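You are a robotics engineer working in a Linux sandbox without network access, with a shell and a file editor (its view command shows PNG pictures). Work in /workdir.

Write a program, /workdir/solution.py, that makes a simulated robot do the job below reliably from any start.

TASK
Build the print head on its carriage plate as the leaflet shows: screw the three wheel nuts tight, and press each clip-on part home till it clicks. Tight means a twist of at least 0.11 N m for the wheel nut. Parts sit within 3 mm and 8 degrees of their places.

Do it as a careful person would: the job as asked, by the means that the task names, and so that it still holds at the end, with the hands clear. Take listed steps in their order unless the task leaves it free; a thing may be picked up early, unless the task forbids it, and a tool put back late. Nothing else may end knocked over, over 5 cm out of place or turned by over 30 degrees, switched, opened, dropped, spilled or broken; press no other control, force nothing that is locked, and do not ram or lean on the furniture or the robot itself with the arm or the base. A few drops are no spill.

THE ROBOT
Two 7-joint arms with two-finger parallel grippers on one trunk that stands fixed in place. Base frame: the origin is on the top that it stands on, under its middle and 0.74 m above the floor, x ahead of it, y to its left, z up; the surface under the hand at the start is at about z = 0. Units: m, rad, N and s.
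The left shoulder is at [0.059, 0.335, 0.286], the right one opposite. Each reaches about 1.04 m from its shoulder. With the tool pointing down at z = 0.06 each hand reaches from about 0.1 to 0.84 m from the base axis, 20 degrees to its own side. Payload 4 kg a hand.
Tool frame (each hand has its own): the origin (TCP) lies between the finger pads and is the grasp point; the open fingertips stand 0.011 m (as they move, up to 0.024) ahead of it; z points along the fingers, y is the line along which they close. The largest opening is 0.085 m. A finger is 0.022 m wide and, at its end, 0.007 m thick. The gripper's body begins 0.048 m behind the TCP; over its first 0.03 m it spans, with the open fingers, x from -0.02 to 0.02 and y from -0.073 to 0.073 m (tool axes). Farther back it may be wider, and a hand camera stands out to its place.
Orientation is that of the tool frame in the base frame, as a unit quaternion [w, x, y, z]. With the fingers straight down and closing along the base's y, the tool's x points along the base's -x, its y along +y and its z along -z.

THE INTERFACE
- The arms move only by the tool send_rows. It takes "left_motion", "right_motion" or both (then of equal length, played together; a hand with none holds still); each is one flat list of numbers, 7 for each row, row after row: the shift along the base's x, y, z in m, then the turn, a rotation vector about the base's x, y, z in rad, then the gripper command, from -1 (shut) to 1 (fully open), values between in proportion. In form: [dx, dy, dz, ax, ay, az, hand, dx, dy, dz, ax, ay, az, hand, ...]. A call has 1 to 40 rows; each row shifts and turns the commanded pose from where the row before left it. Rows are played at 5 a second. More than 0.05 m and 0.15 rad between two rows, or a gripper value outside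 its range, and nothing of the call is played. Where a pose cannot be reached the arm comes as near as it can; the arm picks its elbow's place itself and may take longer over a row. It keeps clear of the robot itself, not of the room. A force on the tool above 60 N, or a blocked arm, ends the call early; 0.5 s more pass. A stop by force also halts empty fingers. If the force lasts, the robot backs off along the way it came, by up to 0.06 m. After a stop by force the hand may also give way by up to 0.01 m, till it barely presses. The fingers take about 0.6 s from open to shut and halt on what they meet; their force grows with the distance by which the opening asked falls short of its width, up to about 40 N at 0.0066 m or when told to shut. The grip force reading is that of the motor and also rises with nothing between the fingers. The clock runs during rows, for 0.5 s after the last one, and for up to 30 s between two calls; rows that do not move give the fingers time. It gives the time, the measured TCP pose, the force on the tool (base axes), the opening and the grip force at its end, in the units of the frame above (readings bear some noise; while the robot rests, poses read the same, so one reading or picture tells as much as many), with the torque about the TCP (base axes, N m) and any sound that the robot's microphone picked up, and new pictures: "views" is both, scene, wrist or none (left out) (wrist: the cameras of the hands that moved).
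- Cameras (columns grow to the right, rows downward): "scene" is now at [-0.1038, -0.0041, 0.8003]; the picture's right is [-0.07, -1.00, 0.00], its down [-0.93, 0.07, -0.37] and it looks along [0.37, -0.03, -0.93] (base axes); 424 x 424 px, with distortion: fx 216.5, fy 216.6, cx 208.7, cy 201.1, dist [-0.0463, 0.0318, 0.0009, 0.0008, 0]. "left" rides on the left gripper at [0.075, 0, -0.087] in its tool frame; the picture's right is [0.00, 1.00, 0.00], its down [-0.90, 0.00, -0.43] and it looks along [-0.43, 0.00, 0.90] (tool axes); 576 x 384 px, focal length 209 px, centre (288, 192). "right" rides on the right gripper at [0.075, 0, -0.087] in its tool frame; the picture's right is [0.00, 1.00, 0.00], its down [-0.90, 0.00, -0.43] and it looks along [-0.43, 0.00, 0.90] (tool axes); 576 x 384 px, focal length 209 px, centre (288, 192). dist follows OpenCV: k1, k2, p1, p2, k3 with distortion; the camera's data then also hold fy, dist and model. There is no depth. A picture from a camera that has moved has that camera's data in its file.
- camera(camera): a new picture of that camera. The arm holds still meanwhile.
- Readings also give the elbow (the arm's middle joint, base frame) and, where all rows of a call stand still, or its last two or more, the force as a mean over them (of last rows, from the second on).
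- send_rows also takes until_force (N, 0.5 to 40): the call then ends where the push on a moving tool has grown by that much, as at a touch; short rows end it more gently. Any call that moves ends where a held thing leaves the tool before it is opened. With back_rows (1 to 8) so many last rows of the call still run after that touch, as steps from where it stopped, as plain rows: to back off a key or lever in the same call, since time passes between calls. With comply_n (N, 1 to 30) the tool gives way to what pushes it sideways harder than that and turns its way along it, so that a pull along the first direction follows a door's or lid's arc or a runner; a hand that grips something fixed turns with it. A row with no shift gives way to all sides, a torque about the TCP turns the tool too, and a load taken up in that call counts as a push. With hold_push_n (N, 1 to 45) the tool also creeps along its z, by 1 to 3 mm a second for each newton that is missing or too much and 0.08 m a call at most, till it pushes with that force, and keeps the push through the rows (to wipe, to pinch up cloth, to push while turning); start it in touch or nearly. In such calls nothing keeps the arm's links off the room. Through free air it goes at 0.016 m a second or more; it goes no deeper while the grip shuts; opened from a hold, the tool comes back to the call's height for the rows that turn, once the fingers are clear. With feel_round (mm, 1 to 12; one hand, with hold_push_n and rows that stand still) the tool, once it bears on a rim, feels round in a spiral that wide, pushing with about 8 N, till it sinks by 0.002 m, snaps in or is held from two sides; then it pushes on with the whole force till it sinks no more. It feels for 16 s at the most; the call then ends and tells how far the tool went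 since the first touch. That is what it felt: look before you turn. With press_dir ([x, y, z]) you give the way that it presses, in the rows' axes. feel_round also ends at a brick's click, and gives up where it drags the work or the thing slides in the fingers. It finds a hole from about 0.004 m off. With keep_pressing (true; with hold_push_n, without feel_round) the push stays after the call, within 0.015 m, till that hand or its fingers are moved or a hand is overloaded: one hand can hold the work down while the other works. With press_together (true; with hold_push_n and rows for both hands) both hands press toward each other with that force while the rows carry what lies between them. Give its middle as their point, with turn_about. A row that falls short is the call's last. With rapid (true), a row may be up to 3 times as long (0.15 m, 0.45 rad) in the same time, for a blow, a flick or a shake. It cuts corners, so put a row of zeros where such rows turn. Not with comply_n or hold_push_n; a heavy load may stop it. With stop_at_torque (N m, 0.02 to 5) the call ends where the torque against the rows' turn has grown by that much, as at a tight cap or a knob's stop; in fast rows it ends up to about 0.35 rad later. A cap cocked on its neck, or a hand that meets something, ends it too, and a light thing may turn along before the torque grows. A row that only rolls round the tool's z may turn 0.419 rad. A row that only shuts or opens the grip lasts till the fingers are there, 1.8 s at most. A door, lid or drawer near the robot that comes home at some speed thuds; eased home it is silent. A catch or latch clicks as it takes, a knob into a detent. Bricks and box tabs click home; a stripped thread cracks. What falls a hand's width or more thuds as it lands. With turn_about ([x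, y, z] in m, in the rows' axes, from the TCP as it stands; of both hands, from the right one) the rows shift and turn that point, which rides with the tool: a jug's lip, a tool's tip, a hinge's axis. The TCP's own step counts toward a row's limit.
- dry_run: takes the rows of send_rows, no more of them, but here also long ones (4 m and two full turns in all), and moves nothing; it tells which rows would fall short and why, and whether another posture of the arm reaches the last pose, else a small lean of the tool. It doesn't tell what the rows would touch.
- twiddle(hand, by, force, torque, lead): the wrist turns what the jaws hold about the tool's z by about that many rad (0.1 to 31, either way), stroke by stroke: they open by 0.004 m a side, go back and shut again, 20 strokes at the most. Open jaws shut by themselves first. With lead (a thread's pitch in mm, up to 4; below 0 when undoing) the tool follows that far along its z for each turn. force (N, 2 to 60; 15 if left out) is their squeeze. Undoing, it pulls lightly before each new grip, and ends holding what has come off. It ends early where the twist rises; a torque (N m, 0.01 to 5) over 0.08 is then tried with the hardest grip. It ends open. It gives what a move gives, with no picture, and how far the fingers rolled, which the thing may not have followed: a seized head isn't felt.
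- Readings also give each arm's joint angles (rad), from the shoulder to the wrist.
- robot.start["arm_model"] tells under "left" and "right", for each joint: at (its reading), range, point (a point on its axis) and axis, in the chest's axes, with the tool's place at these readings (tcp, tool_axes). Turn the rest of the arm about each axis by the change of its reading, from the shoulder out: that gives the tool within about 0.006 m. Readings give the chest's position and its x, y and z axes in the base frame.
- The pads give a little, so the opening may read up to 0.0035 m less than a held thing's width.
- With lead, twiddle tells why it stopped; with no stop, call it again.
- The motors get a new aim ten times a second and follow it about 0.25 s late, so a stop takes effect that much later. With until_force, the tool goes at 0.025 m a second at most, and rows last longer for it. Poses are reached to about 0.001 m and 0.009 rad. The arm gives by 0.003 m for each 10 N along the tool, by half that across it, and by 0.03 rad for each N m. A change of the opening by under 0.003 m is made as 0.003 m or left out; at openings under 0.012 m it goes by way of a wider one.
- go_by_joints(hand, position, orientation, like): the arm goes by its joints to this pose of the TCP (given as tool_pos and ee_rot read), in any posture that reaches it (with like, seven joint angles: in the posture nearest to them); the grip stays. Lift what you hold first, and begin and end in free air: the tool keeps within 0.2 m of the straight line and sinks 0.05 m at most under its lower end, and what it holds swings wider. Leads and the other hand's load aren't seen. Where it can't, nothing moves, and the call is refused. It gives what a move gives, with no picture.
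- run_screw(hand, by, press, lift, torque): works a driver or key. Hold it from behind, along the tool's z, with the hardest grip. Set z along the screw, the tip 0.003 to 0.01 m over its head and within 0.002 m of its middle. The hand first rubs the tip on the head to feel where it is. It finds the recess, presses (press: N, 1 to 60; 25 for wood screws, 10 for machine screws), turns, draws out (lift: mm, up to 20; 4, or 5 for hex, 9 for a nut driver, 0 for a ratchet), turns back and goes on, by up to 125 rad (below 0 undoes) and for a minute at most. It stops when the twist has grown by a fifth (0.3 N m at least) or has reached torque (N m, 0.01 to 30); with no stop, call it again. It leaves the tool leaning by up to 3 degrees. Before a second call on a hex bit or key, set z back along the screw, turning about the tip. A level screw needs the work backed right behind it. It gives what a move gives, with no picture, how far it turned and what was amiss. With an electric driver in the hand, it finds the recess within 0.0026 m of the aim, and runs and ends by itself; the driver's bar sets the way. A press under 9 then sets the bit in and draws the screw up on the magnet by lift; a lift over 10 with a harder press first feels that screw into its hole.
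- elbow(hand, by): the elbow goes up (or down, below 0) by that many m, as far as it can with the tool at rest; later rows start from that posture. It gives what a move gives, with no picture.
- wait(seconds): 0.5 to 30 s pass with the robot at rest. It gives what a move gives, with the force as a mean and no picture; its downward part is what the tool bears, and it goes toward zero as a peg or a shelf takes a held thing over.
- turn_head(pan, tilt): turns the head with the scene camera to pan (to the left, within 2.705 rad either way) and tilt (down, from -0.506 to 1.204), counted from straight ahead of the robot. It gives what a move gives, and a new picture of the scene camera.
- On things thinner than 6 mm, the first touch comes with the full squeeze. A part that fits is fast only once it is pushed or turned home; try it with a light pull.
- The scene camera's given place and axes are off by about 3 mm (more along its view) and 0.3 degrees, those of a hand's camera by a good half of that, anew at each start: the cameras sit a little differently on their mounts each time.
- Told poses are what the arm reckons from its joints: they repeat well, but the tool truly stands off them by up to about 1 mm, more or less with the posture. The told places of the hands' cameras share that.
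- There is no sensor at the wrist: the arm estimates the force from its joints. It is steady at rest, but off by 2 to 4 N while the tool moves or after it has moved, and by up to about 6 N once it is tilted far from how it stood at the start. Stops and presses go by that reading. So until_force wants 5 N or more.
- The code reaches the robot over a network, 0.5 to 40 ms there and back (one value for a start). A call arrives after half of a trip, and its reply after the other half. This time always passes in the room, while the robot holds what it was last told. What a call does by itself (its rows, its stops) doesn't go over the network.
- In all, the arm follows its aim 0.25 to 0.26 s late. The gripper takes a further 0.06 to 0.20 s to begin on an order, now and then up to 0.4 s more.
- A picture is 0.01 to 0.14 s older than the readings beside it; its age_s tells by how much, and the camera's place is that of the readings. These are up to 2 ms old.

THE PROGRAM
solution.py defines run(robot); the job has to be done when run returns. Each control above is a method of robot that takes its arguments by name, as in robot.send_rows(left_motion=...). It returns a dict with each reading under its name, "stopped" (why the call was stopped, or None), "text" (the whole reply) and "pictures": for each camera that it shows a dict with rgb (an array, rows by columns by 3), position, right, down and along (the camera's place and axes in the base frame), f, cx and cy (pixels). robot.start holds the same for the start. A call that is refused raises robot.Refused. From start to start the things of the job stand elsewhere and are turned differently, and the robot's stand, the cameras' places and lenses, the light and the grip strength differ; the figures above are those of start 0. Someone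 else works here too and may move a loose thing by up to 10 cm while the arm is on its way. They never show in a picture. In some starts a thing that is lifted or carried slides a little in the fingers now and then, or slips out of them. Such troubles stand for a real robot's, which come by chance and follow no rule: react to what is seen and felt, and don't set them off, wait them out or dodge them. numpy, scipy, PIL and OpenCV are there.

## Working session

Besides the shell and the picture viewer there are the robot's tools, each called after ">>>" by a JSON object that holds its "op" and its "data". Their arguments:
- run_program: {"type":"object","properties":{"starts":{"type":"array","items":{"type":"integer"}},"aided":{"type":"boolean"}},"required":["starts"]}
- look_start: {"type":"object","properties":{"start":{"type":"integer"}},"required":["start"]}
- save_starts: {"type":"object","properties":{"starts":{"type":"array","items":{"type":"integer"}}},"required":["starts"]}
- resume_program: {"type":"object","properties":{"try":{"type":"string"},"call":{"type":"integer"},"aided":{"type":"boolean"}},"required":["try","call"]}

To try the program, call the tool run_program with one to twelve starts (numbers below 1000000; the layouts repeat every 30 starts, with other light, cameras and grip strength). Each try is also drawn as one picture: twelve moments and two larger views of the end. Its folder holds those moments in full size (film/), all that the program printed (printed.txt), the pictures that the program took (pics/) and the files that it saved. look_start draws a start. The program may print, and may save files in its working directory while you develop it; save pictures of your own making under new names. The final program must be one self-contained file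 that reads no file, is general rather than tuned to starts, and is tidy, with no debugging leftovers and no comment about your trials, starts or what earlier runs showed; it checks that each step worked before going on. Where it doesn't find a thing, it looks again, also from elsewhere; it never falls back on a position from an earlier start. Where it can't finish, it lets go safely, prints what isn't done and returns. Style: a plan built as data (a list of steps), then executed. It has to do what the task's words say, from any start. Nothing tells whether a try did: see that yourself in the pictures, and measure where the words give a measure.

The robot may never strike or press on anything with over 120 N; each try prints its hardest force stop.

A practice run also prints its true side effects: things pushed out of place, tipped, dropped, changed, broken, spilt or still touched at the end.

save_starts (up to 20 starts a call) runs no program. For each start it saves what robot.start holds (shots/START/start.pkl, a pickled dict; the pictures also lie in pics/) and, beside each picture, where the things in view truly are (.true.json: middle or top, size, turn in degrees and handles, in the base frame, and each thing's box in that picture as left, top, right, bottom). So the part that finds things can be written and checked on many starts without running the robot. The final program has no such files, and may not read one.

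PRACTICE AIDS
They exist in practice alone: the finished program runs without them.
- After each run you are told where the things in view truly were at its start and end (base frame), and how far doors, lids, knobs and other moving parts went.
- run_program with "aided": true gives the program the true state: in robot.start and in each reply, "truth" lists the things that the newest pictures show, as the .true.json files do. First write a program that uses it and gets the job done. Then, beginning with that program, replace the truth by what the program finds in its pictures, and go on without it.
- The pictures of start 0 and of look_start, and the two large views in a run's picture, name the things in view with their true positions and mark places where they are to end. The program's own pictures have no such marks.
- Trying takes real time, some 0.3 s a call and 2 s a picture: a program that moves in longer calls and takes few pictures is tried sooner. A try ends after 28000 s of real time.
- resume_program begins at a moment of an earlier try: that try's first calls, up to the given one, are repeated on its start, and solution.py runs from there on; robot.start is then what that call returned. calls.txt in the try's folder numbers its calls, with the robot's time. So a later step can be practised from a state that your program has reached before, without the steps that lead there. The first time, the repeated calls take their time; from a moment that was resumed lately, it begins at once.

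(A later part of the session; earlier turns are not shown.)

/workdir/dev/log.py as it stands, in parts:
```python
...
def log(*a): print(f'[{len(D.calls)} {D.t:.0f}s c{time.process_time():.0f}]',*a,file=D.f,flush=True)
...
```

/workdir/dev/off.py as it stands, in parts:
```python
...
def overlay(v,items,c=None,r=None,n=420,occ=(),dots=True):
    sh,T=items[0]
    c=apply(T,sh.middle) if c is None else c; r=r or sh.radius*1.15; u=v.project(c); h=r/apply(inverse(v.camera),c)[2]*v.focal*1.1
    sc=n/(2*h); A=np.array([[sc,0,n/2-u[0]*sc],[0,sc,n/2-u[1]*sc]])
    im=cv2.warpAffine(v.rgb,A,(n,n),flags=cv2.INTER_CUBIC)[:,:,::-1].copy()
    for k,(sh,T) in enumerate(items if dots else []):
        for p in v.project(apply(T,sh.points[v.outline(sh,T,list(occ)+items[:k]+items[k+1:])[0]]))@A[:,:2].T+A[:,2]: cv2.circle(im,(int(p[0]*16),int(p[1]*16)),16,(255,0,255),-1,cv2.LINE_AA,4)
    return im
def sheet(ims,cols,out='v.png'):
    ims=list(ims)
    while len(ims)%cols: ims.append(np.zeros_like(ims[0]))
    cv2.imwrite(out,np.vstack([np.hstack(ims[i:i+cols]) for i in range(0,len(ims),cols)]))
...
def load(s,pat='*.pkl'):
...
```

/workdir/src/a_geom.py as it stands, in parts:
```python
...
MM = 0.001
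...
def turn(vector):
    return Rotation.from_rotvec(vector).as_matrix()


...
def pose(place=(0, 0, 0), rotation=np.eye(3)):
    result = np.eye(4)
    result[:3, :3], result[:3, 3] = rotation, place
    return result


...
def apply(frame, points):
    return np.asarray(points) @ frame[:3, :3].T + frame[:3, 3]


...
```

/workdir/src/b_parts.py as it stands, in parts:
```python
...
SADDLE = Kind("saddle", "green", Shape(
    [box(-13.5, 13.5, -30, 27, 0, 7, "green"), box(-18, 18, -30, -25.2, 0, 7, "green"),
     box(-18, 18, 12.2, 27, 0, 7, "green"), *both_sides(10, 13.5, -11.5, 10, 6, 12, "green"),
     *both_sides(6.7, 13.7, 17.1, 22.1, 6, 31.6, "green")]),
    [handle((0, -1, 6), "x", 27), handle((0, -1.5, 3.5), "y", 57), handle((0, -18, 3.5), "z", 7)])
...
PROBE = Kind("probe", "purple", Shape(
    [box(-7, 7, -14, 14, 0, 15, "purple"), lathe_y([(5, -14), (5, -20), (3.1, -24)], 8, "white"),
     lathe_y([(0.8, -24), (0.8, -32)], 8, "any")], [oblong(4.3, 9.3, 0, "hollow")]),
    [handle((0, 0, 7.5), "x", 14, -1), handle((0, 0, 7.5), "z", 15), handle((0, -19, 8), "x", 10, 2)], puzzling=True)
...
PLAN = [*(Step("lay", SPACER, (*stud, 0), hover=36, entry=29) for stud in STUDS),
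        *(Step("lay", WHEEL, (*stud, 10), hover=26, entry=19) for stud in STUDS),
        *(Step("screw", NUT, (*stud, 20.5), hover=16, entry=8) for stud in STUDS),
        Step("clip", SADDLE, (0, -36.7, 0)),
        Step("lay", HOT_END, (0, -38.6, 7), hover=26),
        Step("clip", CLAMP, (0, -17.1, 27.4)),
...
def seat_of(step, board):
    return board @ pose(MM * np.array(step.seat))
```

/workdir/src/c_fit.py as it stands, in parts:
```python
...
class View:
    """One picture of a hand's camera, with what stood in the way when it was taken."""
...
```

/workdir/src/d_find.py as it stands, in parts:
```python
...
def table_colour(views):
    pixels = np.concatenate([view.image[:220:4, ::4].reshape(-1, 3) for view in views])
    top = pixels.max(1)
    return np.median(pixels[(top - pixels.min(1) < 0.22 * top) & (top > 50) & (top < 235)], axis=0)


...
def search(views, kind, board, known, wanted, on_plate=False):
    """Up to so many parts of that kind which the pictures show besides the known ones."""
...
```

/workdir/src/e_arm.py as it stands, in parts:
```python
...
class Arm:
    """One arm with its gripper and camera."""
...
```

```bash
cd /workdir; grep -v "joints allow" runs/013_start19/log.txt | cut -c1-190 | grep -v "~ send_rows stopped: stopped in row" | sed -n '331,400p'; for s in 22 7 0; do echo "#### $s"; grep -v "joints allow" runs/013_start$s/log.txt | cut -c1-170 | grep -B3 -A3 '!!' | grep -v "~ send_rows" | head -60; done
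```

```text
[586 1039s c62]   width 0.0139 joints [ 1.57  0.93  0.5   1.37  0.34  0.81 -1.64]
[586 1039s c62] set down
[588 1047s c62]   lower True [-0.25 -0.23  1.87] turn [ 0.08 -0.11  0.16]
[590 1050s c62]   at probe [ 377.2 -105.7   16.5] up [ 0. -0.  1.] score 0.30
[598 1067s c62] looked around 4
[598 1067s c65] examined probe [ 377.4  -105.92   16.2 ] up [0. 0. 1.] score 0.68 moved 0.4 | truth off [ 0.4   0.08 -0.8 ] yaw -1 tilt 0
[598 1067s c65] take right direct cost 1.2 lean -0 slide 0.0 depth -1.0 w 14 open 26
[600 1077s c65]   lower True [ 1.04 -0.16 -0.91] turn [-0.14 -0.01 -0.18]
[601 1077s c65]   last look 0.57 area 1369
[603 1078s c65]   hold [0.22 0.02 0.01] y 0.02 agree 0.64/109 like 0.44 tilted [ 0.03  0.   -0.01  1.16  0.    0.01] 0.66
[604 1079s c65]   width 0.0139 joints [ 0.3   0.53 -0.46  1.96  0.35  0.72  0.65]
[606 1084s c65]   hold [-0.17  0.63  0.01] y 0.65 agree 0.59/126 like 0.39 tilted [ 0.01  0.01 -0.01  0.47  0.   -0.  ] 0.59
[606 1084s c65]   seat [ 0.26  0.76 -0.   -0.    0.   -0.01]
[608 1087s c65]   push 8 rel [0.31 0.19 0.78] F [-2.4  0.   1.4] clicks 5 w 0.0139
[610 1089s c65]   push 28 rel [ 0.21  0.39 -0.12] F [-1.7  1.   1.8] clicks 6 w 0.0139
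[613 1091s c65]   sits [ 0.14  0.82 -0.02  0.    0.01 -0.35] agree 0.80/155 like 0.55 | truth off [-0.51 -0.26 -0.32] yaw -0 tilt 0
[613 1091s c65] ===== 17 belt grip
[615 1095s c66] examined belt grip [444.87 -35.85  16.49] up [-0. -0.  1.] score 0.53 moved 0.3 
[615 1095s c66] take right direct cost 0.2 lean 0 slide 0.0 depth 2.0 w 15 open 27
[617 1100s c66]   lower True [ 0.03 -0.46 -0.28] turn [ 0.12 -0.19 -0.24]
[618 1100s c66]   last look 0.15 area 1051
[620 1102s c66] !! the belt grip is not between the fingers
[628 1118s c66] looked around 4
[628 1118s c67] examined belt grip [445.03 -36.12  16.23] up [-0.  0.  1.] score 0.63 moved 0.4 | truth off [ 0.03 -0.12 -0.77] yaw 1 tilt 0
[628 1118s c67] take right direct cost 0.8 lean -0 slide -0.0 depth 2.0 w 15 open 27
[630 1124s c67]   lower True [ 0.57 -1.78  0.68] turn [ 0.11  0.05 -0.  ]
[631 1124s c67]   last look 0.14 area 1016
[633 1126s c67] !! the belt grip is not between the fingers
[642 1152s c68] looked around 4
[642 1152s c69] examined belt grip [444.43 -36.63  16.33] up [0. 0. 1.] score 0.59 moved 0.8 
[642 1152s c69] take left direct cost 1.1 lean -0 slide 0.0 depth 2.0 w 15 open 27
[644 1157s c69]   lower True [-0.43 -0.37 -0.32] turn [ 0.16 -0.05  0.06]
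[645 1157s c69]   last look 0.14 area 1064
[647 1159s c69] !! the belt grip is not between the fingers
[655 1174s c69] looked around 4
[655 1174s c70] examined belt grip [444.75 -36.62  16.36] up [-0. -0.  1.] score 0.63 moved 0.3 
[655 1174s c70] take left direct cost 1.1 lean -0 slide -0.0 depth 2.0 w 15 open 27
[657 1181s c70]   lower True [ 1.05 -0.48  0.65] turn [-0.14 -0.22 -0.17]
[658 1181s c70]   last look 0.14 area 1044
[660 1183s c70] !! the belt grip is not between the fingers
[668 1198s c71] looked around 4
[668 1198s c72] examined belt grip [470.92 266.63  16.36] up [ 0. -0.  1.] score 0.53 moved 0.8 
[668 1198s c72] take left direct cost 4.2 lean -0 slide -0.0 depth -0.5 w 15 open 27
[670 1208s c72]   lower True [ 1.69 -0.03 -0.15] turn [-0.09 -0.08  0.03]
[671 1208s c72]   last look 0.09 area 1017
[673 1210s c72] !! the belt grip is not between the fingers
[682 1232s c72] looked around 4
[682 1232s c73] examined belt grip [444.87 -36.11  16.35] up [-0.  0.  1.] score 0.55 moved 0.5 | truth off [-0.13 -0.11 -0.65] yaw 1 tilt 0
[682 1232s c74] take right direct cost 3.8 lean -0 slide 0.0 depth 2.0 w 15 open 27
[684 1239s c74]   lower True [-1.17  1.2   0.76] turn [ 0.   -0.    0.13]
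[685 1239s c74]   last look 0.15 area 1011
[687 1240s c74]   hold [-0.08  0.42  0.  ] y 0.42 agree 0.67/112 like 0.15 tilted [ 0.09 -0.   -0.    0.   -0.49  0.  ] 0.67
[688 1241s c74]   width 0.0151 joints [ 1.13  0.74  0.79  1.69 -0.62  0.98 -2.16]
[690 1244s c74]   hold [-0.12  0.15  0.  ] y 0.56 agree 0.56/113 like 0.11 tilted [ 0.34 -0.01 -0.    0.   -1.78  0.  ] 0.57
[690 1244s c74]   seat [ 0.98  0.51 -0.    0.   -0.   -0.03]
[692 1246s c74]   push 8 rel [0.1  0.57 0.98] F [-1.3 -0.2  2.5] clicks 6 w 0.0149
[694 1249s c74]   push 28 rel [-0.3   0.37  0.98] F [-1.1  0.7  1.2] clicks 6 w 0.0149
[699 1255s c74]   push 40 rel [-0.3  -0.03  9.38] F [-1.3 -0.3  4.7] clicks 7 w 0.0065
[699 1255s c74]   press_top 40 -0.88
[701 1256s c74]   sits [-0.26  0.45 -0.01 -0.    0.01 -0.05] agree 0.46/158 like 0.60 | truth off [-0.54  0.05 -0.44] yaw -0 tilt 0
[701 1256s c74] ===== 18 belt grip
[702 1262s c74] swing right [ 0.16  0.21  0.53  2.11 -0.14  0.85  0.46]
[713 1283s c74] looked around 4
[713 1283s c75] examined belt grip [471.08 266.43  16.46] up [-0.  0.  1.] score 0.45 moved 0.3 | truth off [137.08 155.43  -4.54] yaw 18 tilt 0
[713 1283s c76] take left direct cost 4.0 lean 0 slide -0.0 depth -0.5 w 15 open 27
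[715 1292s c76]   lower True [-0.18 -0.13  0.25] turn [ 0.28  0.2  -0.34]
[716 1292s c76]   last look 0.10 area 1008
[718 1294s c76] !! the belt grip is not between the fingers
[726 1311s c76] looked around 4
[726 1311s c77] examined belt grip [470.87 266.7   16.33] up [-0.  0.  1.] score 0.56 moved 0.4 | truth off [-0.13 -0.3  -0.67] yaw 0 tilt 0
#### 22
[193 306s c23]   hold [-0.05 -0.49  0.  ] y -0.49 agree 0.44/91 like 0.49 tilted [-0.57  1.09  0.    4.23 -0.   -0.  ] 0.40
[194 307s c23]   width 0.0207 joints [ 0.74  0.48  0.33  2.01 -0.24  0.68 -0.59]
[196 309s c24]   hold [-0.42 -1.18  0.  ] y -1.67 agree 0.47/85 like 0.33 tilted [ 0.03  0.71  0.    3.6   0.   -0.  ] 0.49
[196 309s c24] !! slid nut
[196 309s c24] set down
[199 315s c24]   lower True [-0.16 -0.03 -0.14] turn [ 0.04 -0.23  0.04]
[201 318s c24]   at nut [397.88 145.59  16.  ] up [-0. -0.  1.] score 0.30
--
[429 649s c37] take right direct cost 0.4 lean 0 slide 0.0 depth 2.0 w 15 open 27
[431 654s c37]   lower True [-0.01 -0.06  0.02] turn [ 0.21  0.09 -0.09]
[432 654s c37]   last look 0.14 area 1018
[434 656s c37] !! the belt grip is not between the fingers
[443 677s c37] looked around 4
[443 677s c38] examined belt grip [ 432.91 -123.33   16.35] up [-0.  0.  1.] score 0.52 moved 0.5 
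[443 677s c38] take left direct cost 2.0 lean 0 slide 0.0 depth 2.0 w 15 open 27
[445 682s c38]   lower True [0.38 0.44 0.06] turn [-0.04 -0.25  0.17]
[446 682s c38]   last look 0.14 area 975
[448 684s c38] !! the belt grip is not between the fingers
[456 698s c38] looked around 4
[456 698s c39] examined belt grip [ 432.96 -123.33   16.28] up [ 0. -0.  1.] score 0.56 moved 0.1 
[456 698s c39] take left direct cost 1.9 lean 0 slide -0.0 depth 2.0 w 15 open 27
[458 705s c39]   lower True [-0.35 -0.37 -0.67] turn [-0.08 -0.13  0.06]
[459 705s c39]   last look 0.13 area 1014
[461 707s c39] !! the belt grip is not between the fingers
[470 731s c39] looked around 4
[470 731s c41] examined belt grip [ 432.67 -123.16   16.29] up [-0.  0.  1.] score 0.57 moved 0.3 
[470 731s c41] take right direct cost 2.7 lean -0 slide 0.0 depth 2.0 w 15 open 27
[472 738s c41]   lower True [-1.28  0.26 -0.38] turn [-0.1  -0.05  0.  ]
[473 738s c41]   last look 0.14 area 1019
[475 740s c41] !! the belt grip is not between the fingers
[483 754s c41] looked around 4
[483 754s c42] examined belt grip [ 432.68 -123.23   16.43] up [0. 0. 1.] score 0.54 moved 0.2 
[483 754s c42] take right direct cost 3.7 lean -0 slide -0.0 depth 2.0 w 15 open 27
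[485 761s c42]   lower True [-0.58  0.13  0.38] turn [0.06 0.15 0.12]
[486 761s c42]   last look 0.14 area 1015
[488 763s c42] !! the belt grip is not between the fingers
[497 785s c42] looked around 4
[497 785s c43] examined belt grip [ 432.97 -123.37   16.36] up [0. 0. 1.] score 0.53 moved 0.3 
[497 785s c43] take left direct cost 5.0 lean -0 slide 0.0 depth 2.0 w 15 open 27
[499 791s c43]   lower True [-0.57  0.27  0.05] turn [0.12 0.29 0.15]
[500 791s c43]   last look 0.15 area 969
[502 793s c43] !! the belt grip is not between the fingers
[510 806s c44] looked around 4
[510 806s c45] examined belt grip [ 433.07 -123.17   16.28] up [-0.  0.  1.] score 0.52 moved 0.2 
[510 806s c45] take left direct cost 4.9 lean -0 slide 0.0 depth 2.0 w 15 open 27
[512 813s c45]   lower True [-1.48  0.37  0.13] turn [-0.24  0.01 -0.04]
[513 813s c45]   last look 0.12 area 998
[515 815s c45] !! the belt grip is not between the fingers
[524 840s c45] looked around 4
[524 840s c46] examined belt grip [ 432.55 -123.33   16.62] up [-0. -0.  1.] score 0.61 moved 0.6 
[524 840s c46] take right direct cost 5.6 lean -0 slide -0.0 depth 2.0 w 15 open 27
[526 846s c46]   lower True [-1.35 -0.08 -0.81] turn [ 0.01  0.25 -0.23]
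[527 846s c46]   last look 0.14 area 1014
[529 848s c46] !! the belt grip is not between the fingers
[537 864s c46] looked around 4
[537 864s c47] examined belt grip [ 432.81 -123.13   16.5 ] up [0. 0. 1.] score 0.49 moved 0.3 
[537 864s c47] take right DETOUR up->[-0. -0.  1.] cost 6.2 lean 23 slide -0.0 depth 2.0 w 15 open 27
--
[554 898s c49] take right direct cost 1.1 lean -0 slide 0.0 depth 2.0 w 15 open 27
[556 908s c49]   lower True [ 0.25  0.19 -0.37] turn [-0.25 -0.   -0.03]
#### 7
[85 162s c23] take right direct cost 4.5 lean -0 slide -4.0 depth 3.0 w 12 open 24
[88 179s c23]   lower True [ 1.74  0.37 -1.18] turn [-0.23  0.1   0.06]
[89 179s c23]   last look 0.01 area 453
[91 181s c23] !! the spacer is not between the fingers
[99 199s c23] looked around 4
[99 199s c23] look_for spacer
[100 199s c23]   now ['spacer [269.06 184.89  13.99] up [ 0. -0.  1.] score 0.74']
[100 199s c23] !! the spacer is not where it was
[109 228s c23] looked around 4
[109 228s c25] examined spacer [268.29 184.96  13.98] up [-0. -0.  1.] score 0.72 moved 0.8 | truth off [-0.71 -0.04 -0.02] yaw 0 tilt 0
[109 228s c25] take left direct cost 1.7 lean 0 slide -0.0 depth 3.0 w 12 open 24
--
[403 667s c42]   hold [ 0.32 -0.29  0.02] y -0.28 agree 0.81/210 like 0.69 tilted [-0.18  0.03 -0.02 -0.01  1.1   0.03] 0.82
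[404 668s c42]   width 0.0299 joints [ 0.4   0.37  0.24  2.23 -0.17  0.56 -0.61]
[406 675s c42]   hold [-1.01  0.69  0.01] y 0.42 agree 0.82/207 like 0.72 tilted [-0.04  0.01 -0.01 -0.01  0.29  0.03] 0.82
[406 675s c42] !! slid blower
[406 675s c42] set down
[409 682s c42]   lower True [-0.44 -0.45  1.02] turn [-0.02 -0.15 -0.1 ]
[411 684s c42]   at blower [ 398.01 -175.27   15.5 ] up [0. 0. 1.] score 0.30
--
[459 758s c46] take right direct cost 0.4 lean 0 slide 0.0 depth 2.0 w 15 open 27
[461 763s c46]   lower True [ 0.05 -0.18  0.12] turn [ 0.02 -0.11 -0.08]
[462 763s c46]   last look 0.15 area 1032
[464 764s c46] !! the belt grip is not between the fingers
[473 787s c47] looked around 4
[473 787s c48] examined belt grip [429.03 -87.93  16.36] up [-0.  0.  1.] score 0.61 moved 0.6 
[473 787s c48] take left direct cost 2.0 lean 0 slide 0.0 depth 2.0 w 15 open 27
[475 794s c48]   lower True [ 0.46  1.04 -0.75] turn [0.07 0.25 0.09]
[476 794s c48]   last look 0.14 area 1005
[478 796s c48] !! the belt grip is not between the fingers
[486 812s c49] looked around 4
[486 812s c50] examined belt grip [429.1  -88.07  16.29] up [ 0. -0.  1.] score 0.60 moved 0.2 
[486 812s c50] take left direct cost 1.4 lean 0 slide -0.0 depth 2.0 w 15 open 27
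[488 818s c50]   lower True [0.9  0.07 0.21] turn [-0.12 -0.01 -0.14]
[489 818s c50]   last look 0.13 area 1012
[491 820s c50] !! the belt grip is not between the fingers
[499 835s c50] looked around 4
[499 835s c51] examined belt grip [465.79 130.84  16.47] up [0. 0. 1.] score 0.47 moved 0.1 
[499 835s c52] take left direct cost 3.8 lean -0 slide -0.0 depth -0.5 w 15 open 27
--
[518 864s c52] take right direct cost 0.5 lean 0 slide 0.0 depth 2.0 w 15 open 27
[520 869s c52]   lower True [ 0.19 -0.55  0.22] turn [-0.22 -0.02 -0.08]
[521 869s c52]   last look 0.15 area 1053
[523 871s c52] !! the belt grip is not between the fingers
[532 892s c52] looked around 4
[532 892s c53] examined belt grip [429.03 -88.06  16.4 ] up [-0.  0.  1.] score 0.59 moved 0.4 
[532 892s c53] take left direct cost 1.9 lean 0 slide 0.0 depth 2.0 w 15 open 27
[534 900s c53]   lower True [ 0.37 -0.63  0.81] turn [ 0.23 -0.08  0.06]
[535 900s c53]   last look 0.13 area 1005
[537 902s c53] !! the belt grip is not between the fingers
[545 918s c54] looked around 4
[545 918s c55] examined belt grip [429.   -87.87  16.43] up [-0. -0.  1.] score 0.57 moved 0.2 
[545 918s c55] take left direct cost 1.4 lean -0 slide 0.0 depth 2.0 w 15 open 27
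[547 925s c55]   lower True [-0.51 -0.14  0.68] turn [-0.23 -0.16  0.29]
[548 925s c55]   last look 0.13 area 1008
[550 926s c55] !! the belt grip is not between the fingers
[559 950s c55] looked around 4
[559 950s c56] examined belt grip [429.32 -88.39  16.26] up [-0. -0.  1.] score 0.63 moved 0.6 
[559 950s c56] take right direct cost 3.4 lean -0 slide 0.0 depth 2.0 w 15 open 27
[562 964s c56]   lower True [-1.62  2.29  0.15] turn [ 0.19  0.26 -0.02]
#### 0
[218 335s c29]   seat [ 0.78  0.09 -0.   -0.    0.   -0.05]
[220 338s c29]   push 8 rel [-0.4  -0.05 16.34] F [ 0.4 -1.9  1.7] clicks 0 w 0.0221
[221 339s c29]   push 12 rel [-0.5   0.15 15.94] F [ 1.1 -1.7  0.9] clicks 0 w 0.0221
[222 348s c29] !! feel
[222 348s c29]   feel 10 rel [ 2.4  -0.05 -0.76] F [ 1.9 -1.3 -0.2] clicks 0 w 0.0221
[225 350s c29]   sits [ 0.61  1.23 -0.02  0.02  0.   -0.33] agree 0.59/238 like 0.46 | truth off [-2.62  0.91  0.04] yaw 0 tilt 0
[225 350s c29] ===== 11 clamp
--
[373 605s c43] looked around 4
[373 605s c44] look_for probe
[374 605s c44]   now ['probe [331.97 241.98  16.49] up [-0.  0.  1.] score 0.68']
[374 605s c44] !! the probe is not where it was
[382 620s c44] looked around 4
[382 620s c46] examined probe [332.41 242.07  16.36] up [ 0. -0.  1.] score 0.67 moved 0.5 | truth off [-0.59  0.07 -0.64] yaw 0 tilt 0
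[382 620s c46] take left direct cost 2.1 lean -0 slide 0.0 depth -1.0 w 14 open 26
--
[403 651s c47] take left direct cost 0.7 lean 0 slide -0.0 depth 2.0 w 15 open 27
[405 656s c47]   lower True [-0.27  0.23 -0.08] turn [ 0.25 -0.01  0.12]
[406 656s c47]   last look 0.13 area 1055
[408 658s c47] !! the belt grip is not between the fingers
[417 684s c47] looked around 4
[417 684s c49] examined belt grip [ 430.5  -159.1    16.29] up [-0. -0.  1.] score 0.56 moved 0.2 
[417 684s c49] take right direct cost 0.8 lean -0 slide -0.0 depth 2.0 w 15 open 27
[419 691s c49]   lower True [-0.9  -0.    0.92] turn [-0.26 -0.04  0.19]
[420 691s c49]   last look 0.14 area 1021
[422 693s c49] !! the belt grip is not between the fingers
[430 706s c49] looked around 4
[430 706s c50] examined belt grip [440.56 -21.24  16.35] up [0. 0. 1.] score 0.57 moved 0.9 
[430 706s c50] take right direct cost 0.7 lean -0 slide -0.0 depth 2.0 w 15 open 27
[432 714s c50]   lower True [-0.36 -0.96  0.46] turn [ 0.1   0.04 -0.09]
[433 714s c50]   last look 0.14 area 1031
[435 716s c50] !! the belt grip is not between the fingers
[443 734s c51] looked around 4
[443 734s c52] examined belt grip [ 430.47 -159.19   16.26] up [-0. -0.  1.] score 0.53 moved 0.1 
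[443 734s c52] take right direct cost 1.0 lean 0 slide -0.0 depth 2.0 w 15 open 27
[445 744s c52]   lower True [-1.67  0.19  0.65] turn [ 0.13 -0.18 -0.1 ]
[446 744s c52]   last look 0.13 area 1026
[448 746s c52] !! the belt grip is not between the fingers
[449 749s c52] swing right [ 0.14  0.21  0.5   2.1  -0.13  0.85  0.45]
[458 770s c52] looked around 4
[458 770s c53] examined belt grip [440.76 -20.33  16.34] up [0. 0. 1.] score 0.47 moved 0.9 
[458 770s c53] take left direct cost 1.0 lean -0 slide 0.0 depth 2.0 w 15 open 27
[460 777s c53]   lower True [0.45 0.24 0.37] turn [ 0.25 -0.04  0.18]
[461 777s c53]   last look 0.14 area 1024
[463 779s c53] !! the belt grip is not between the fingers
[471 793s c54] looked around 4
[471 793s c55] examined belt grip [ 430.88 -158.48   16.34] up [-0.  0.  1.] score 0.57 moved 0.8 
[471 793s c55] take left direct cost 2.3 lean -0 slide -0.0 depth 2.0 w 15 open 27
[473 801s c55]   lower True [ 0.32 -0.52  0.07] turn [-0.25 -0.03  0.12]
[474 801s c55]   last look 0.14 area 1045
[476 803s c55] !! the belt grip is not between the fingers
[484 820s c55] looked around 4
[484 820s c56] examined belt grip [ 430.91 -158.44   16.29] up [-0. -0.  1.] score 0.56 moved 0.1 | truth off [-0.09  0.56 -0.71] yaw 0 tilt 0
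[484 820s c56] take left direct cost 2.4 lean 0 slide -0.0 depth 2.0 w 15 open 27
[486 826s c56]   lower True [ 1.29 -0.76  0.52] turn [-0.11  0.2   0.13]
[487 826s c56]   last look 0.15 area 1030
[489 828s c56] !! the belt grip is not between the fingers
[490 833s c56] swing left [ 0.26  0.23  0.65  2.1  -0.18  0.86  0.5 ]
[499 852s c57] looked around 4
[499 852s c58] examined belt grip [ 430.65 -159.16   16.29] up [-0.  0.  1.] score 0.57 moved 0.8 | truth off [-0.35 -0.16 -0.71] yaw 0 tilt 0
```

```bash
cd /workdir; for s in 22 7 0; do echo "#### $s"; grep -v "joints allow" runs/013_start$s/log.txt | cut -c1-170 | grep -v "~ send_rows" | grep -A14 '===== 10 hot'; grep -A14 '===== 9 sad' runs/013_start$s/log.txt | grep -E "sits|seat" | cut -c1-170; done; ls runs/013_start19 | head; ls runs/013_start19/pics | head -5
```

```text
#### 22
[239 360s c25] ===== 10 hot end
[242 367s c26] examined hot end [ 278.48 -200.99   20.03] up [-0. -0.  1.] score 0.43 moved 0.4 | truth off [0.48 1.01 0.03] yaw -0 tilt 0
[242 367s c26] take right direct cost 2.2 lean -0 slide -0.0 depth 3.0 w 22 open 34
[244 372s c26]   lower True [-0.44  0.3  -0.06] turn [ 0.02 -0.13 -0.21]
[245 372s c26]   last look 0.40 area 2734
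[247 373s c26]   hold [-0.24 -0.44  0.01] y -0.44 agree 0.75/268 like 0.47 tilted [ 0.01 -0.07 -0.   -0.22  0.   -0.01] 0.75
[248 375s c26]   width 0.022 joints [ 0.43  0.26 -0.12  2.4   0.07  0.48 -0.29]
[250 381s c26]   hold [ 0.74  0.72 -0.  ] y 0.28 agree 0.64/267 like 0.48 tilted [-0.   -0.05  0.01 -0.16 -0.   -0.  ] 0.63
[250 381s c26]   seat [ 0.67 -0.67 -0.    0.   -0.    0.09]
[252 384s c26]   push 8 rel [ 0.19 -0.44 -0.14] F [ 0.5 -0.4  1.3] clicks 0 w 0.022
[255 386s c26]   sits [ 0.7  -0.83 -0.01  0.    0.    0.69] agree 0.59/284 like 0.44 | truth off [-0.43  1.79  0.02] yaw 0 tilt 0
[255 386s c26] ===== 11 clamp
[263 403s c27] looked around 4
[263 403s c28] examined clamp [ 233.14 -320.31   14.4 ] up [-0. -0.  1.] score 0.76 moved 0.9 | truth off [ 0.14  0.69 -0.6 ] yaw 1 tilt 0
[263 403s c29] take right DETOUR up->[0. 0. 1.] cost 8.7 lean 15 slide 7.5 depth 0.0 w 34 open 46
[226 345s c25]   seat [ 0.4  -0.28 -0.01  0.    0.    0.11]
#### 7
[264 445s c33] ===== 10 hot end
[267 453s c34] examined hot end [ 237.61 -178.43   20.05] up [0. 0. 1.] score 0.50 moved 1.0 | truth off [ 0.61 -0.43  0.05] yaw 0 tilt 0
[267 453s c34] take left direct cost 3.6 lean 0 slide -0.0 depth 3.0 w 22 open 34
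[270 465s c34]   lower True [-0.73  0.99 -0.97] turn [-0.16  0.02 -0.03]
[271 465s c34]   last look 0.45 area 2766
[273 466s c34]   hold [-0.55 -0.45  0.  ] y -0.45 agree 0.72/267 like 0.44 tilted [-0.   -0.03 -0.   -0.1   0.    0.02] 0.72
[274 468s c34]   width 0.022 joints [ 1.06  0.76 -0.29  1.45  0.24  0.97  0.12]
[276 473s c34]   hold [-0.22  0.08  0.  ] y -0.36 agree 0.64/267 like 0.49 tilted [ 0.   -0.02 -0.   -0.1  -0.    0.01] 0.64
[276 473s c34]   seat [ 0.52 -0.82 -0.    0.   -0.    0.08]
[278 477s c34]   push 8 rel [-0.26 -0.17 -0.16] F [-1.1  1.   3.8] clicks 1 w 0.022
[281 479s c34]   sits [ 1.1  -0.51 -0.01  0.03 -0.    0.14] agree 0.62/285 like 0.50 | truth off [-0.76  0.94  0.02] yaw 1 tilt 0
[281 479s c34] ===== 11 clamp
[290 505s c35] looked around 4
[290 505s c37] examined clamp [ 187.58 -279.07    5.48] up [-0. -0.  1.] score 0.80 moved 0.8 | truth off [ 0.58 -0.07 -0.52] yaw -0 tilt 0
[290 505s c38] take right DETOUR up->[-0. -0.  1.] cost 11.6 lean 30 slide 11.0 depth 1.0 w 11 open 23
[257 438s c33]   seat [ 0.47 -0.35 -0.01 -0.    0.    0.02]
#### 0
[207 317s c27] ===== 10 hot end
[210 323s c28] examined hot end [ 244.56 -134.89   20.27] up [0.02 0.02 1.  ] score 0.52 moved 0.7 | truth off [-0.44 -0.89  0.27] yaw -0 tilt 0
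[210 323s c28] take right direct cost 1.6 lean -2 slide 0.0 depth 3.0 w 22 open 34
[212 329s c28]   lower True [-0.11 -0.05 -1.03] turn [-0.09 -0.17  0.21]
[213 329s c28]   last look 0.50 area 2757
[215 331s c28]   hold [-0.03 -0.28  0.01] y -0.28 agree 0.62/231 like 0.51 tilted [ 0.01  0.06 -0.    0.18  0.    0.01] 0.62
[216 332s c28]   width 0.0221 joints [ 0.57  0.29 -0.32  2.37  0.23  0.48  0.13]
[218 335s c29]   hold [-0.08  1.03  0.01] y 0.75 agree 0.64/247 like 0.54 tilted [ 0.01  0.05 -0.01  0.17  0.    0.02] 0.64
[218 335s c29]   seat [ 0.78  0.09 -0.   -0.    0.   -0.05]
[220 338s c29]   push 8 rel [-0.4  -0.05 16.34] F [ 0.4 -1.9  1.7] clicks 0 w 0.0221
[221 339s c29]   push 12 rel [-0.5   0.15 15.94] F [ 1.1 -1.7  0.9] clicks 0 w 0.0221
[222 348s c29] !! feel
[222 348s c29]   feel 10 rel [ 2.4  -0.05 -0.76] F [ 1.9 -1.3 -0.2] clicks 0 w 0.0221
[225 350s c29]   sits [ 0.61  1.23 -0.02  0.02  0.   -0.33] agree 0.59/238 like 0.46 | truth off [-2.62  0.91  0.04] yaw 0 tilt 0
[225 350s c29] ===== 11 clamp
[196 304s c27]   seat [ 0.5   0.37 -0.01  0.   -0.    0.01]
calls.pkl
calls.txt
film
film.png
log.txt
pics
printed.txt
solution.py
000_left.json
000_left.png
000_right.json
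000_right.png
000_scene.json
```

```bash
cd /workdir; cat > dev/rv.py <<'EOF'
"""Views from a logged run: R=Run(dir); R.view(n) with n = 1-based call number."""
exec(open('/workdir/dev/off.py').read())
import re
class Run:
    def __init__(s,d):
        s.d=d if d.startswith('/') else '/workdir/runs/'+d
        s.start,s.calls=pickle.load(open(s.d+'/calls.pkl','rb')); s.log=open(s.d+'/log.txt').read().split('\n')
        class Rb: start=s.start; Refused=Exception
        s.arms={k:Arm(Rb,k) for k in('left','right')}
        for l in s.log:
            m=re.search(r'board (\w+) \[(.*?)\] trim \[(.*?)\]',l)
            if m:
                f=lambda t:(lambda v:pose(v[:3]*MM,turn(np.radians(v[3:]))))(np.array(t.split(),float))
                a=s.arms[m[1]]; a.board=f(m[2]); a.trim=f(m[3])
        for k,a in s.arms.items():
            ns=[n for n in s.looks() if s.calls[n-1][1]['camera']==k][:5]
            a.table_colour=table_colour([s.view(n) for n in ns])
    def looks(s,a=0,b=10**6): return [n+1 for n,c in enumerate(s.calls) if c[0]=='camera' and a<n+1<=b]
    def view(s,n):
        name,k,d=s.calls[n-1]; side=k['camera']; arm=s.arms[side]; arm.reply=s.start
        for c in s.calls[:n][::-1]:
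            if c[0]!='camera' and isinstance(c[2],dict) and (c[1].get('hand')==side or side+'_motion' in c[1]): arm.reply=c[2]; break
        p=dict(d['pictures'][side]); p['rgb']=cv2.imread(f'{s.d}/pics/{n:03d}_{side}.png')[:,:,::-1].copy()
        v=View(p,arm); v.truth=d.get('truth',[]); v.n=n; v.opening=arm.opening; return v
    def lines(s,pat): return [(int(l[1:].split()[0]),l) for l in s.log if re.search(pat,l)]
EOF
cat > dev/r1.py <<'EOF'
exec(open('/workdir/dev/rv.py').read())
ims=[]
for d in ['013_start19','013_start0','013_start22','013_start7']:
    R=Run(d); n0=R.lines('===== 10')[0][0]; n1=R.lines('===== 11')[0][0]
    L=R.looks(n0,n1)
    for n in L[-2:]:
        v=R.view(n); S=seat_of(PLAN[9],v.arm.board)
        ims.append(overlay(v,[(SADDLE.shape,S)],c=apply(S,[0,0.01,0.025]),r=0.035,dots=False))
    T={}
    for c in R.calls[n1-1:]:
        if isinstance(c[2],dict):
            for t in c[2].get('truth',[]):
                if t['name'] in('hot end','hot end saddle','carriage plate'): T.setdefault(t['name'],[]).append(tuple(t['centre']))
    print(d,{k:list(dict.fromkeys(v)) for k,v in T.items()})
sheet(ims,4)
EOF
export OPENBLAS_NUM_THREADS=1; python3 dev/r1.py
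```

```text
[ WARN:0@0.776] global loadsave.cpp:275 findDecoder imread_('/workdir/runs/013_start19/pics/004_left.png'): can't open/read file: check file path/integrity
Traceback (most recent call last):
  File "/workdir/dev/r1.py", line 4, in <module>
    R=Run(d); n0=R.lines('===== 10')[0][0]; n1=R.lines('===== 11')[0][0]
  File "<string>", line 17, in __init__
  File "<string>", line 23, in view
TypeError: 'NoneType' object is not subscriptable
```

```bash
cd /workdir; ls runs/013_start19/pics | grep png | head -20;  ls runs/013_start19/pics | grep -c png; head -12 runs/013_start19/calls.txt | cut -c1-150; python3 -c "
import pickle
s,c=pickle.load(open('runs/013_start19/calls.pkl','rb'))
print([(i+1,x[0]) for i,x in enumerate(c[:14])], sum(x[0]=='camera' for x in c)); print(c[3][2].keys(), c[3][2]['pictures'], c[3][2]['text'][:300])"
```

```text
000_left.png
000_right.png
000_scene.png
006_left.png
008_left.png
011_left.png
013_left.png
016_left.png
020_right.png
022_right.png
024_right.png
027_right.png
029_right.png
032_right.png
034_right.png
037_right.png
042_left.png
044_left.png
047_left.png
050_left.png
271
1 6.8 s go_by_joints
2 13.7 s go_by_joints
3 15.4 s send_rows
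4 15.4 s camera
5 17.2 s send_rows
6 17.2 s camera
7 19.7 s send_rows
8 19.7 s camera
9 21.9 s send_rows
10 21.9 s camera
11 25.4 s send_rows
12 25.4 s camera
[(1, 'go_by_joints'), (2, 'go_by_joints'), (3, 'send_rows'), (4, 'camera'), (5, 'send_rows'), (6, 'camera'), (7, 'send_rows'), (8, 'camera'), (9, 'send_rows'), (10, 'camera'), (11, 'send_rows'), (12, 'camera'), (13, 'send_rows'), (14, 'send_rows')] 268
dict_keys(['stopped', 'text', 'taken', 'truth', 'pictures']) {'left': {'position': array([0.4392, 0.3593, 0.2273]), 'right': array([ 1.0e-04, -1.0e+00, -1.7e-03]), 'down': array([-0.7053, -0.0013,  0.7089]), 'along': array([-0.7089,  0.0012, -0.7053]), 'f': 209.2, 'cx': 288.0, 'cy': 192.0, 'age_s': 0.043}} taken
```

```bash
cd /workdir; python3 - <<'EOF'
s=open('dev/rv.py').read()
s=s.replace("        class Rb:","        s.files=dict(zip(s.looks(),sorted([f for f in glob.glob(s.d+'/pics/*.png') if not os.path.basename(f).startswith('000')],key=lambda f:int(os.path.basename(f).split('_')[0]))))\n        class Rb:")
s=s.replace("cv2.imread(f'{s.d}/pics/{n:03d}_{side}.png')","cv2.imread(s.files[n])")
open('dev/rv.py','w').write(s)
EOF
export OPENBLAS_NUM_THREADS=1; python3 dev/r1.py
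```

```text
013_start19 {'hot end': [(0.28, 0.056, 0.031), (0.279, 0.055, 0.031), (0.279, 0.056, 0.031), (0.28, 0.055, 0.031)], 'hot end saddle': [(0.281, 0.055, 0.029), (0.28, 0.055, 0.029)], 'carriage plate': [(0.319, 0.055, 0.028), (0.318, 0.055, 0.028)]}
013_start0 {'hot end': [(0.28, 0.004, 0.031), (0.28, 0.005, 0.031), (0.279, 0.005, 0.031)], 'hot end saddle': [(0.28, 0.005, 0.029), (0.281, 0.006, 0.029), (0.281, 0.005, 0.029)], 'carriage plate': [(0.318, 0.005, 0.028), (0.319, 0.006, 0.028), (0.319, 0.005, 0.028)]}
013_start22 {'hot end': [(0.278, 0.004, 0.031), (0.279, 0.004, 0.031), (0.279, 0.005, 0.031)], 'hot end saddle': [(0.28, 0.004, 0.029), (0.28, 0.005, 0.029), (0.281, 0.005, 0.029)], 'carriage plate': [(0.318, 0.004, 0.028), (0.318, 0.005, 0.028)]}
013_start7 {'hot end': [(0.279, 0.004, 0.031), (0.279, 0.005, 0.031)], 'hot end saddle': [(0.28, 0.004, 0.029), (0.28, 0.005, 0.029)], 'carriage plate': [(0.318, 0.004, 0.028), (0.318, 0.005, 0.028)]}
```

View /workdir/v.png

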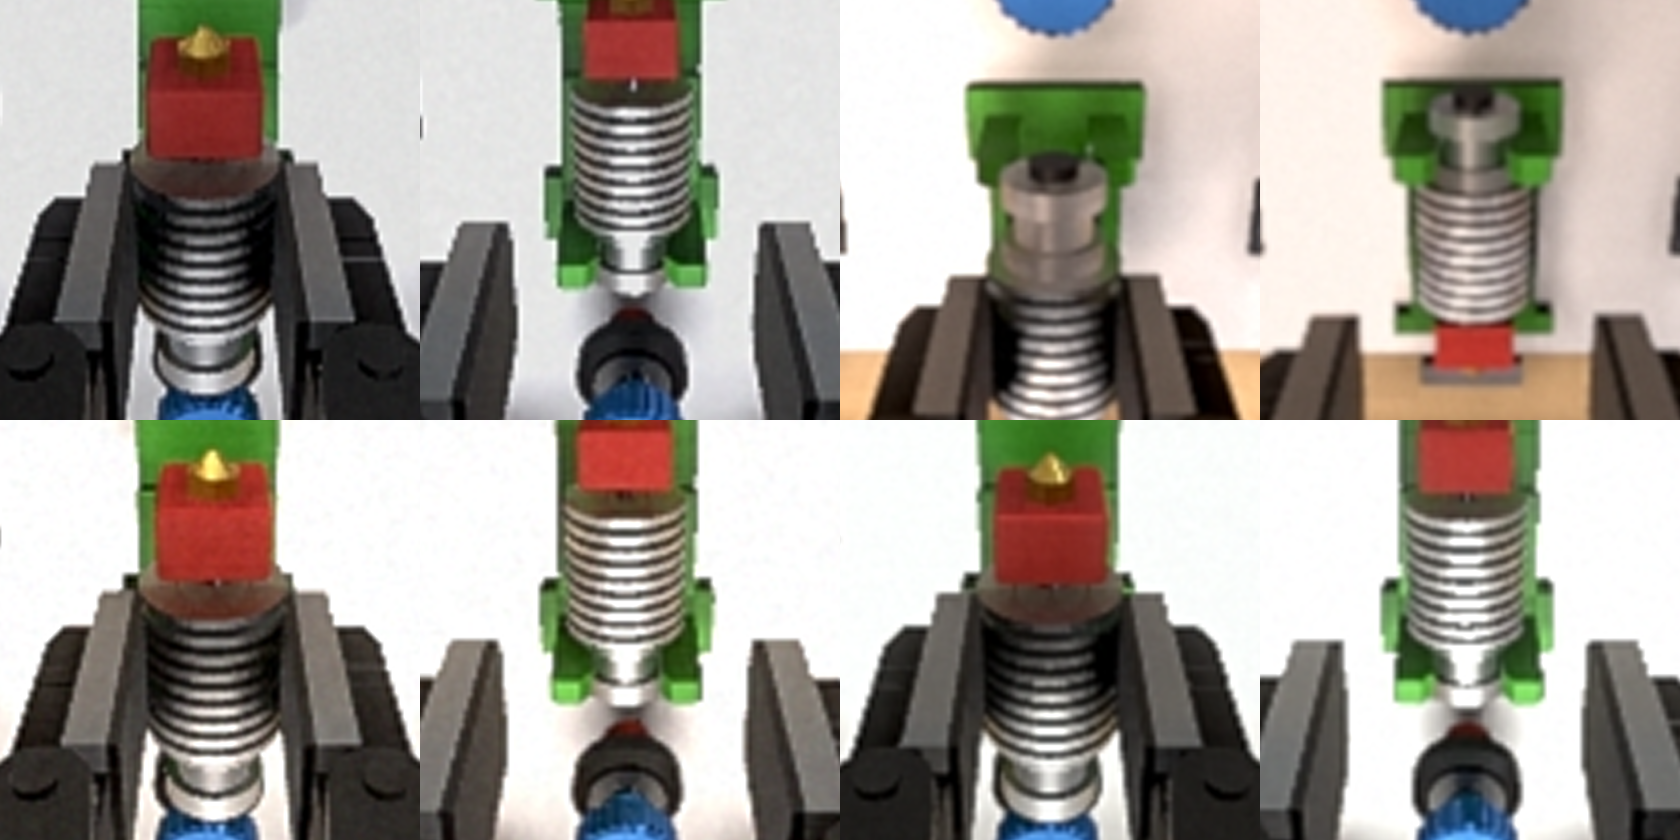

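```bash
cd /workdir; cat > dev/r2.py <<'EOF'
exec(open('/workdir/dev/rv.py').read())
R=Run('013_start19'); ims=[]
for a,b,c in[(467,476,(298.5,445.2,7)),(493,501,(417,194.4,16)),(518,526,(418.9,195,16)),(590,598,(377.4,-105.9,16))]:
    V=[R.view(n) for n in R.looks(a,b)]
    for v in V: ims.append(overlay(v,[(PROBE.shape,np.eye(4))],c=MM*np.array(c),r=0.028,n=380,dots=False))
sheet(ims,4)
EOF
export OPENBLAS_NUM_THREADS=1; python3 dev/r2.py
```

```text
(no output)
```

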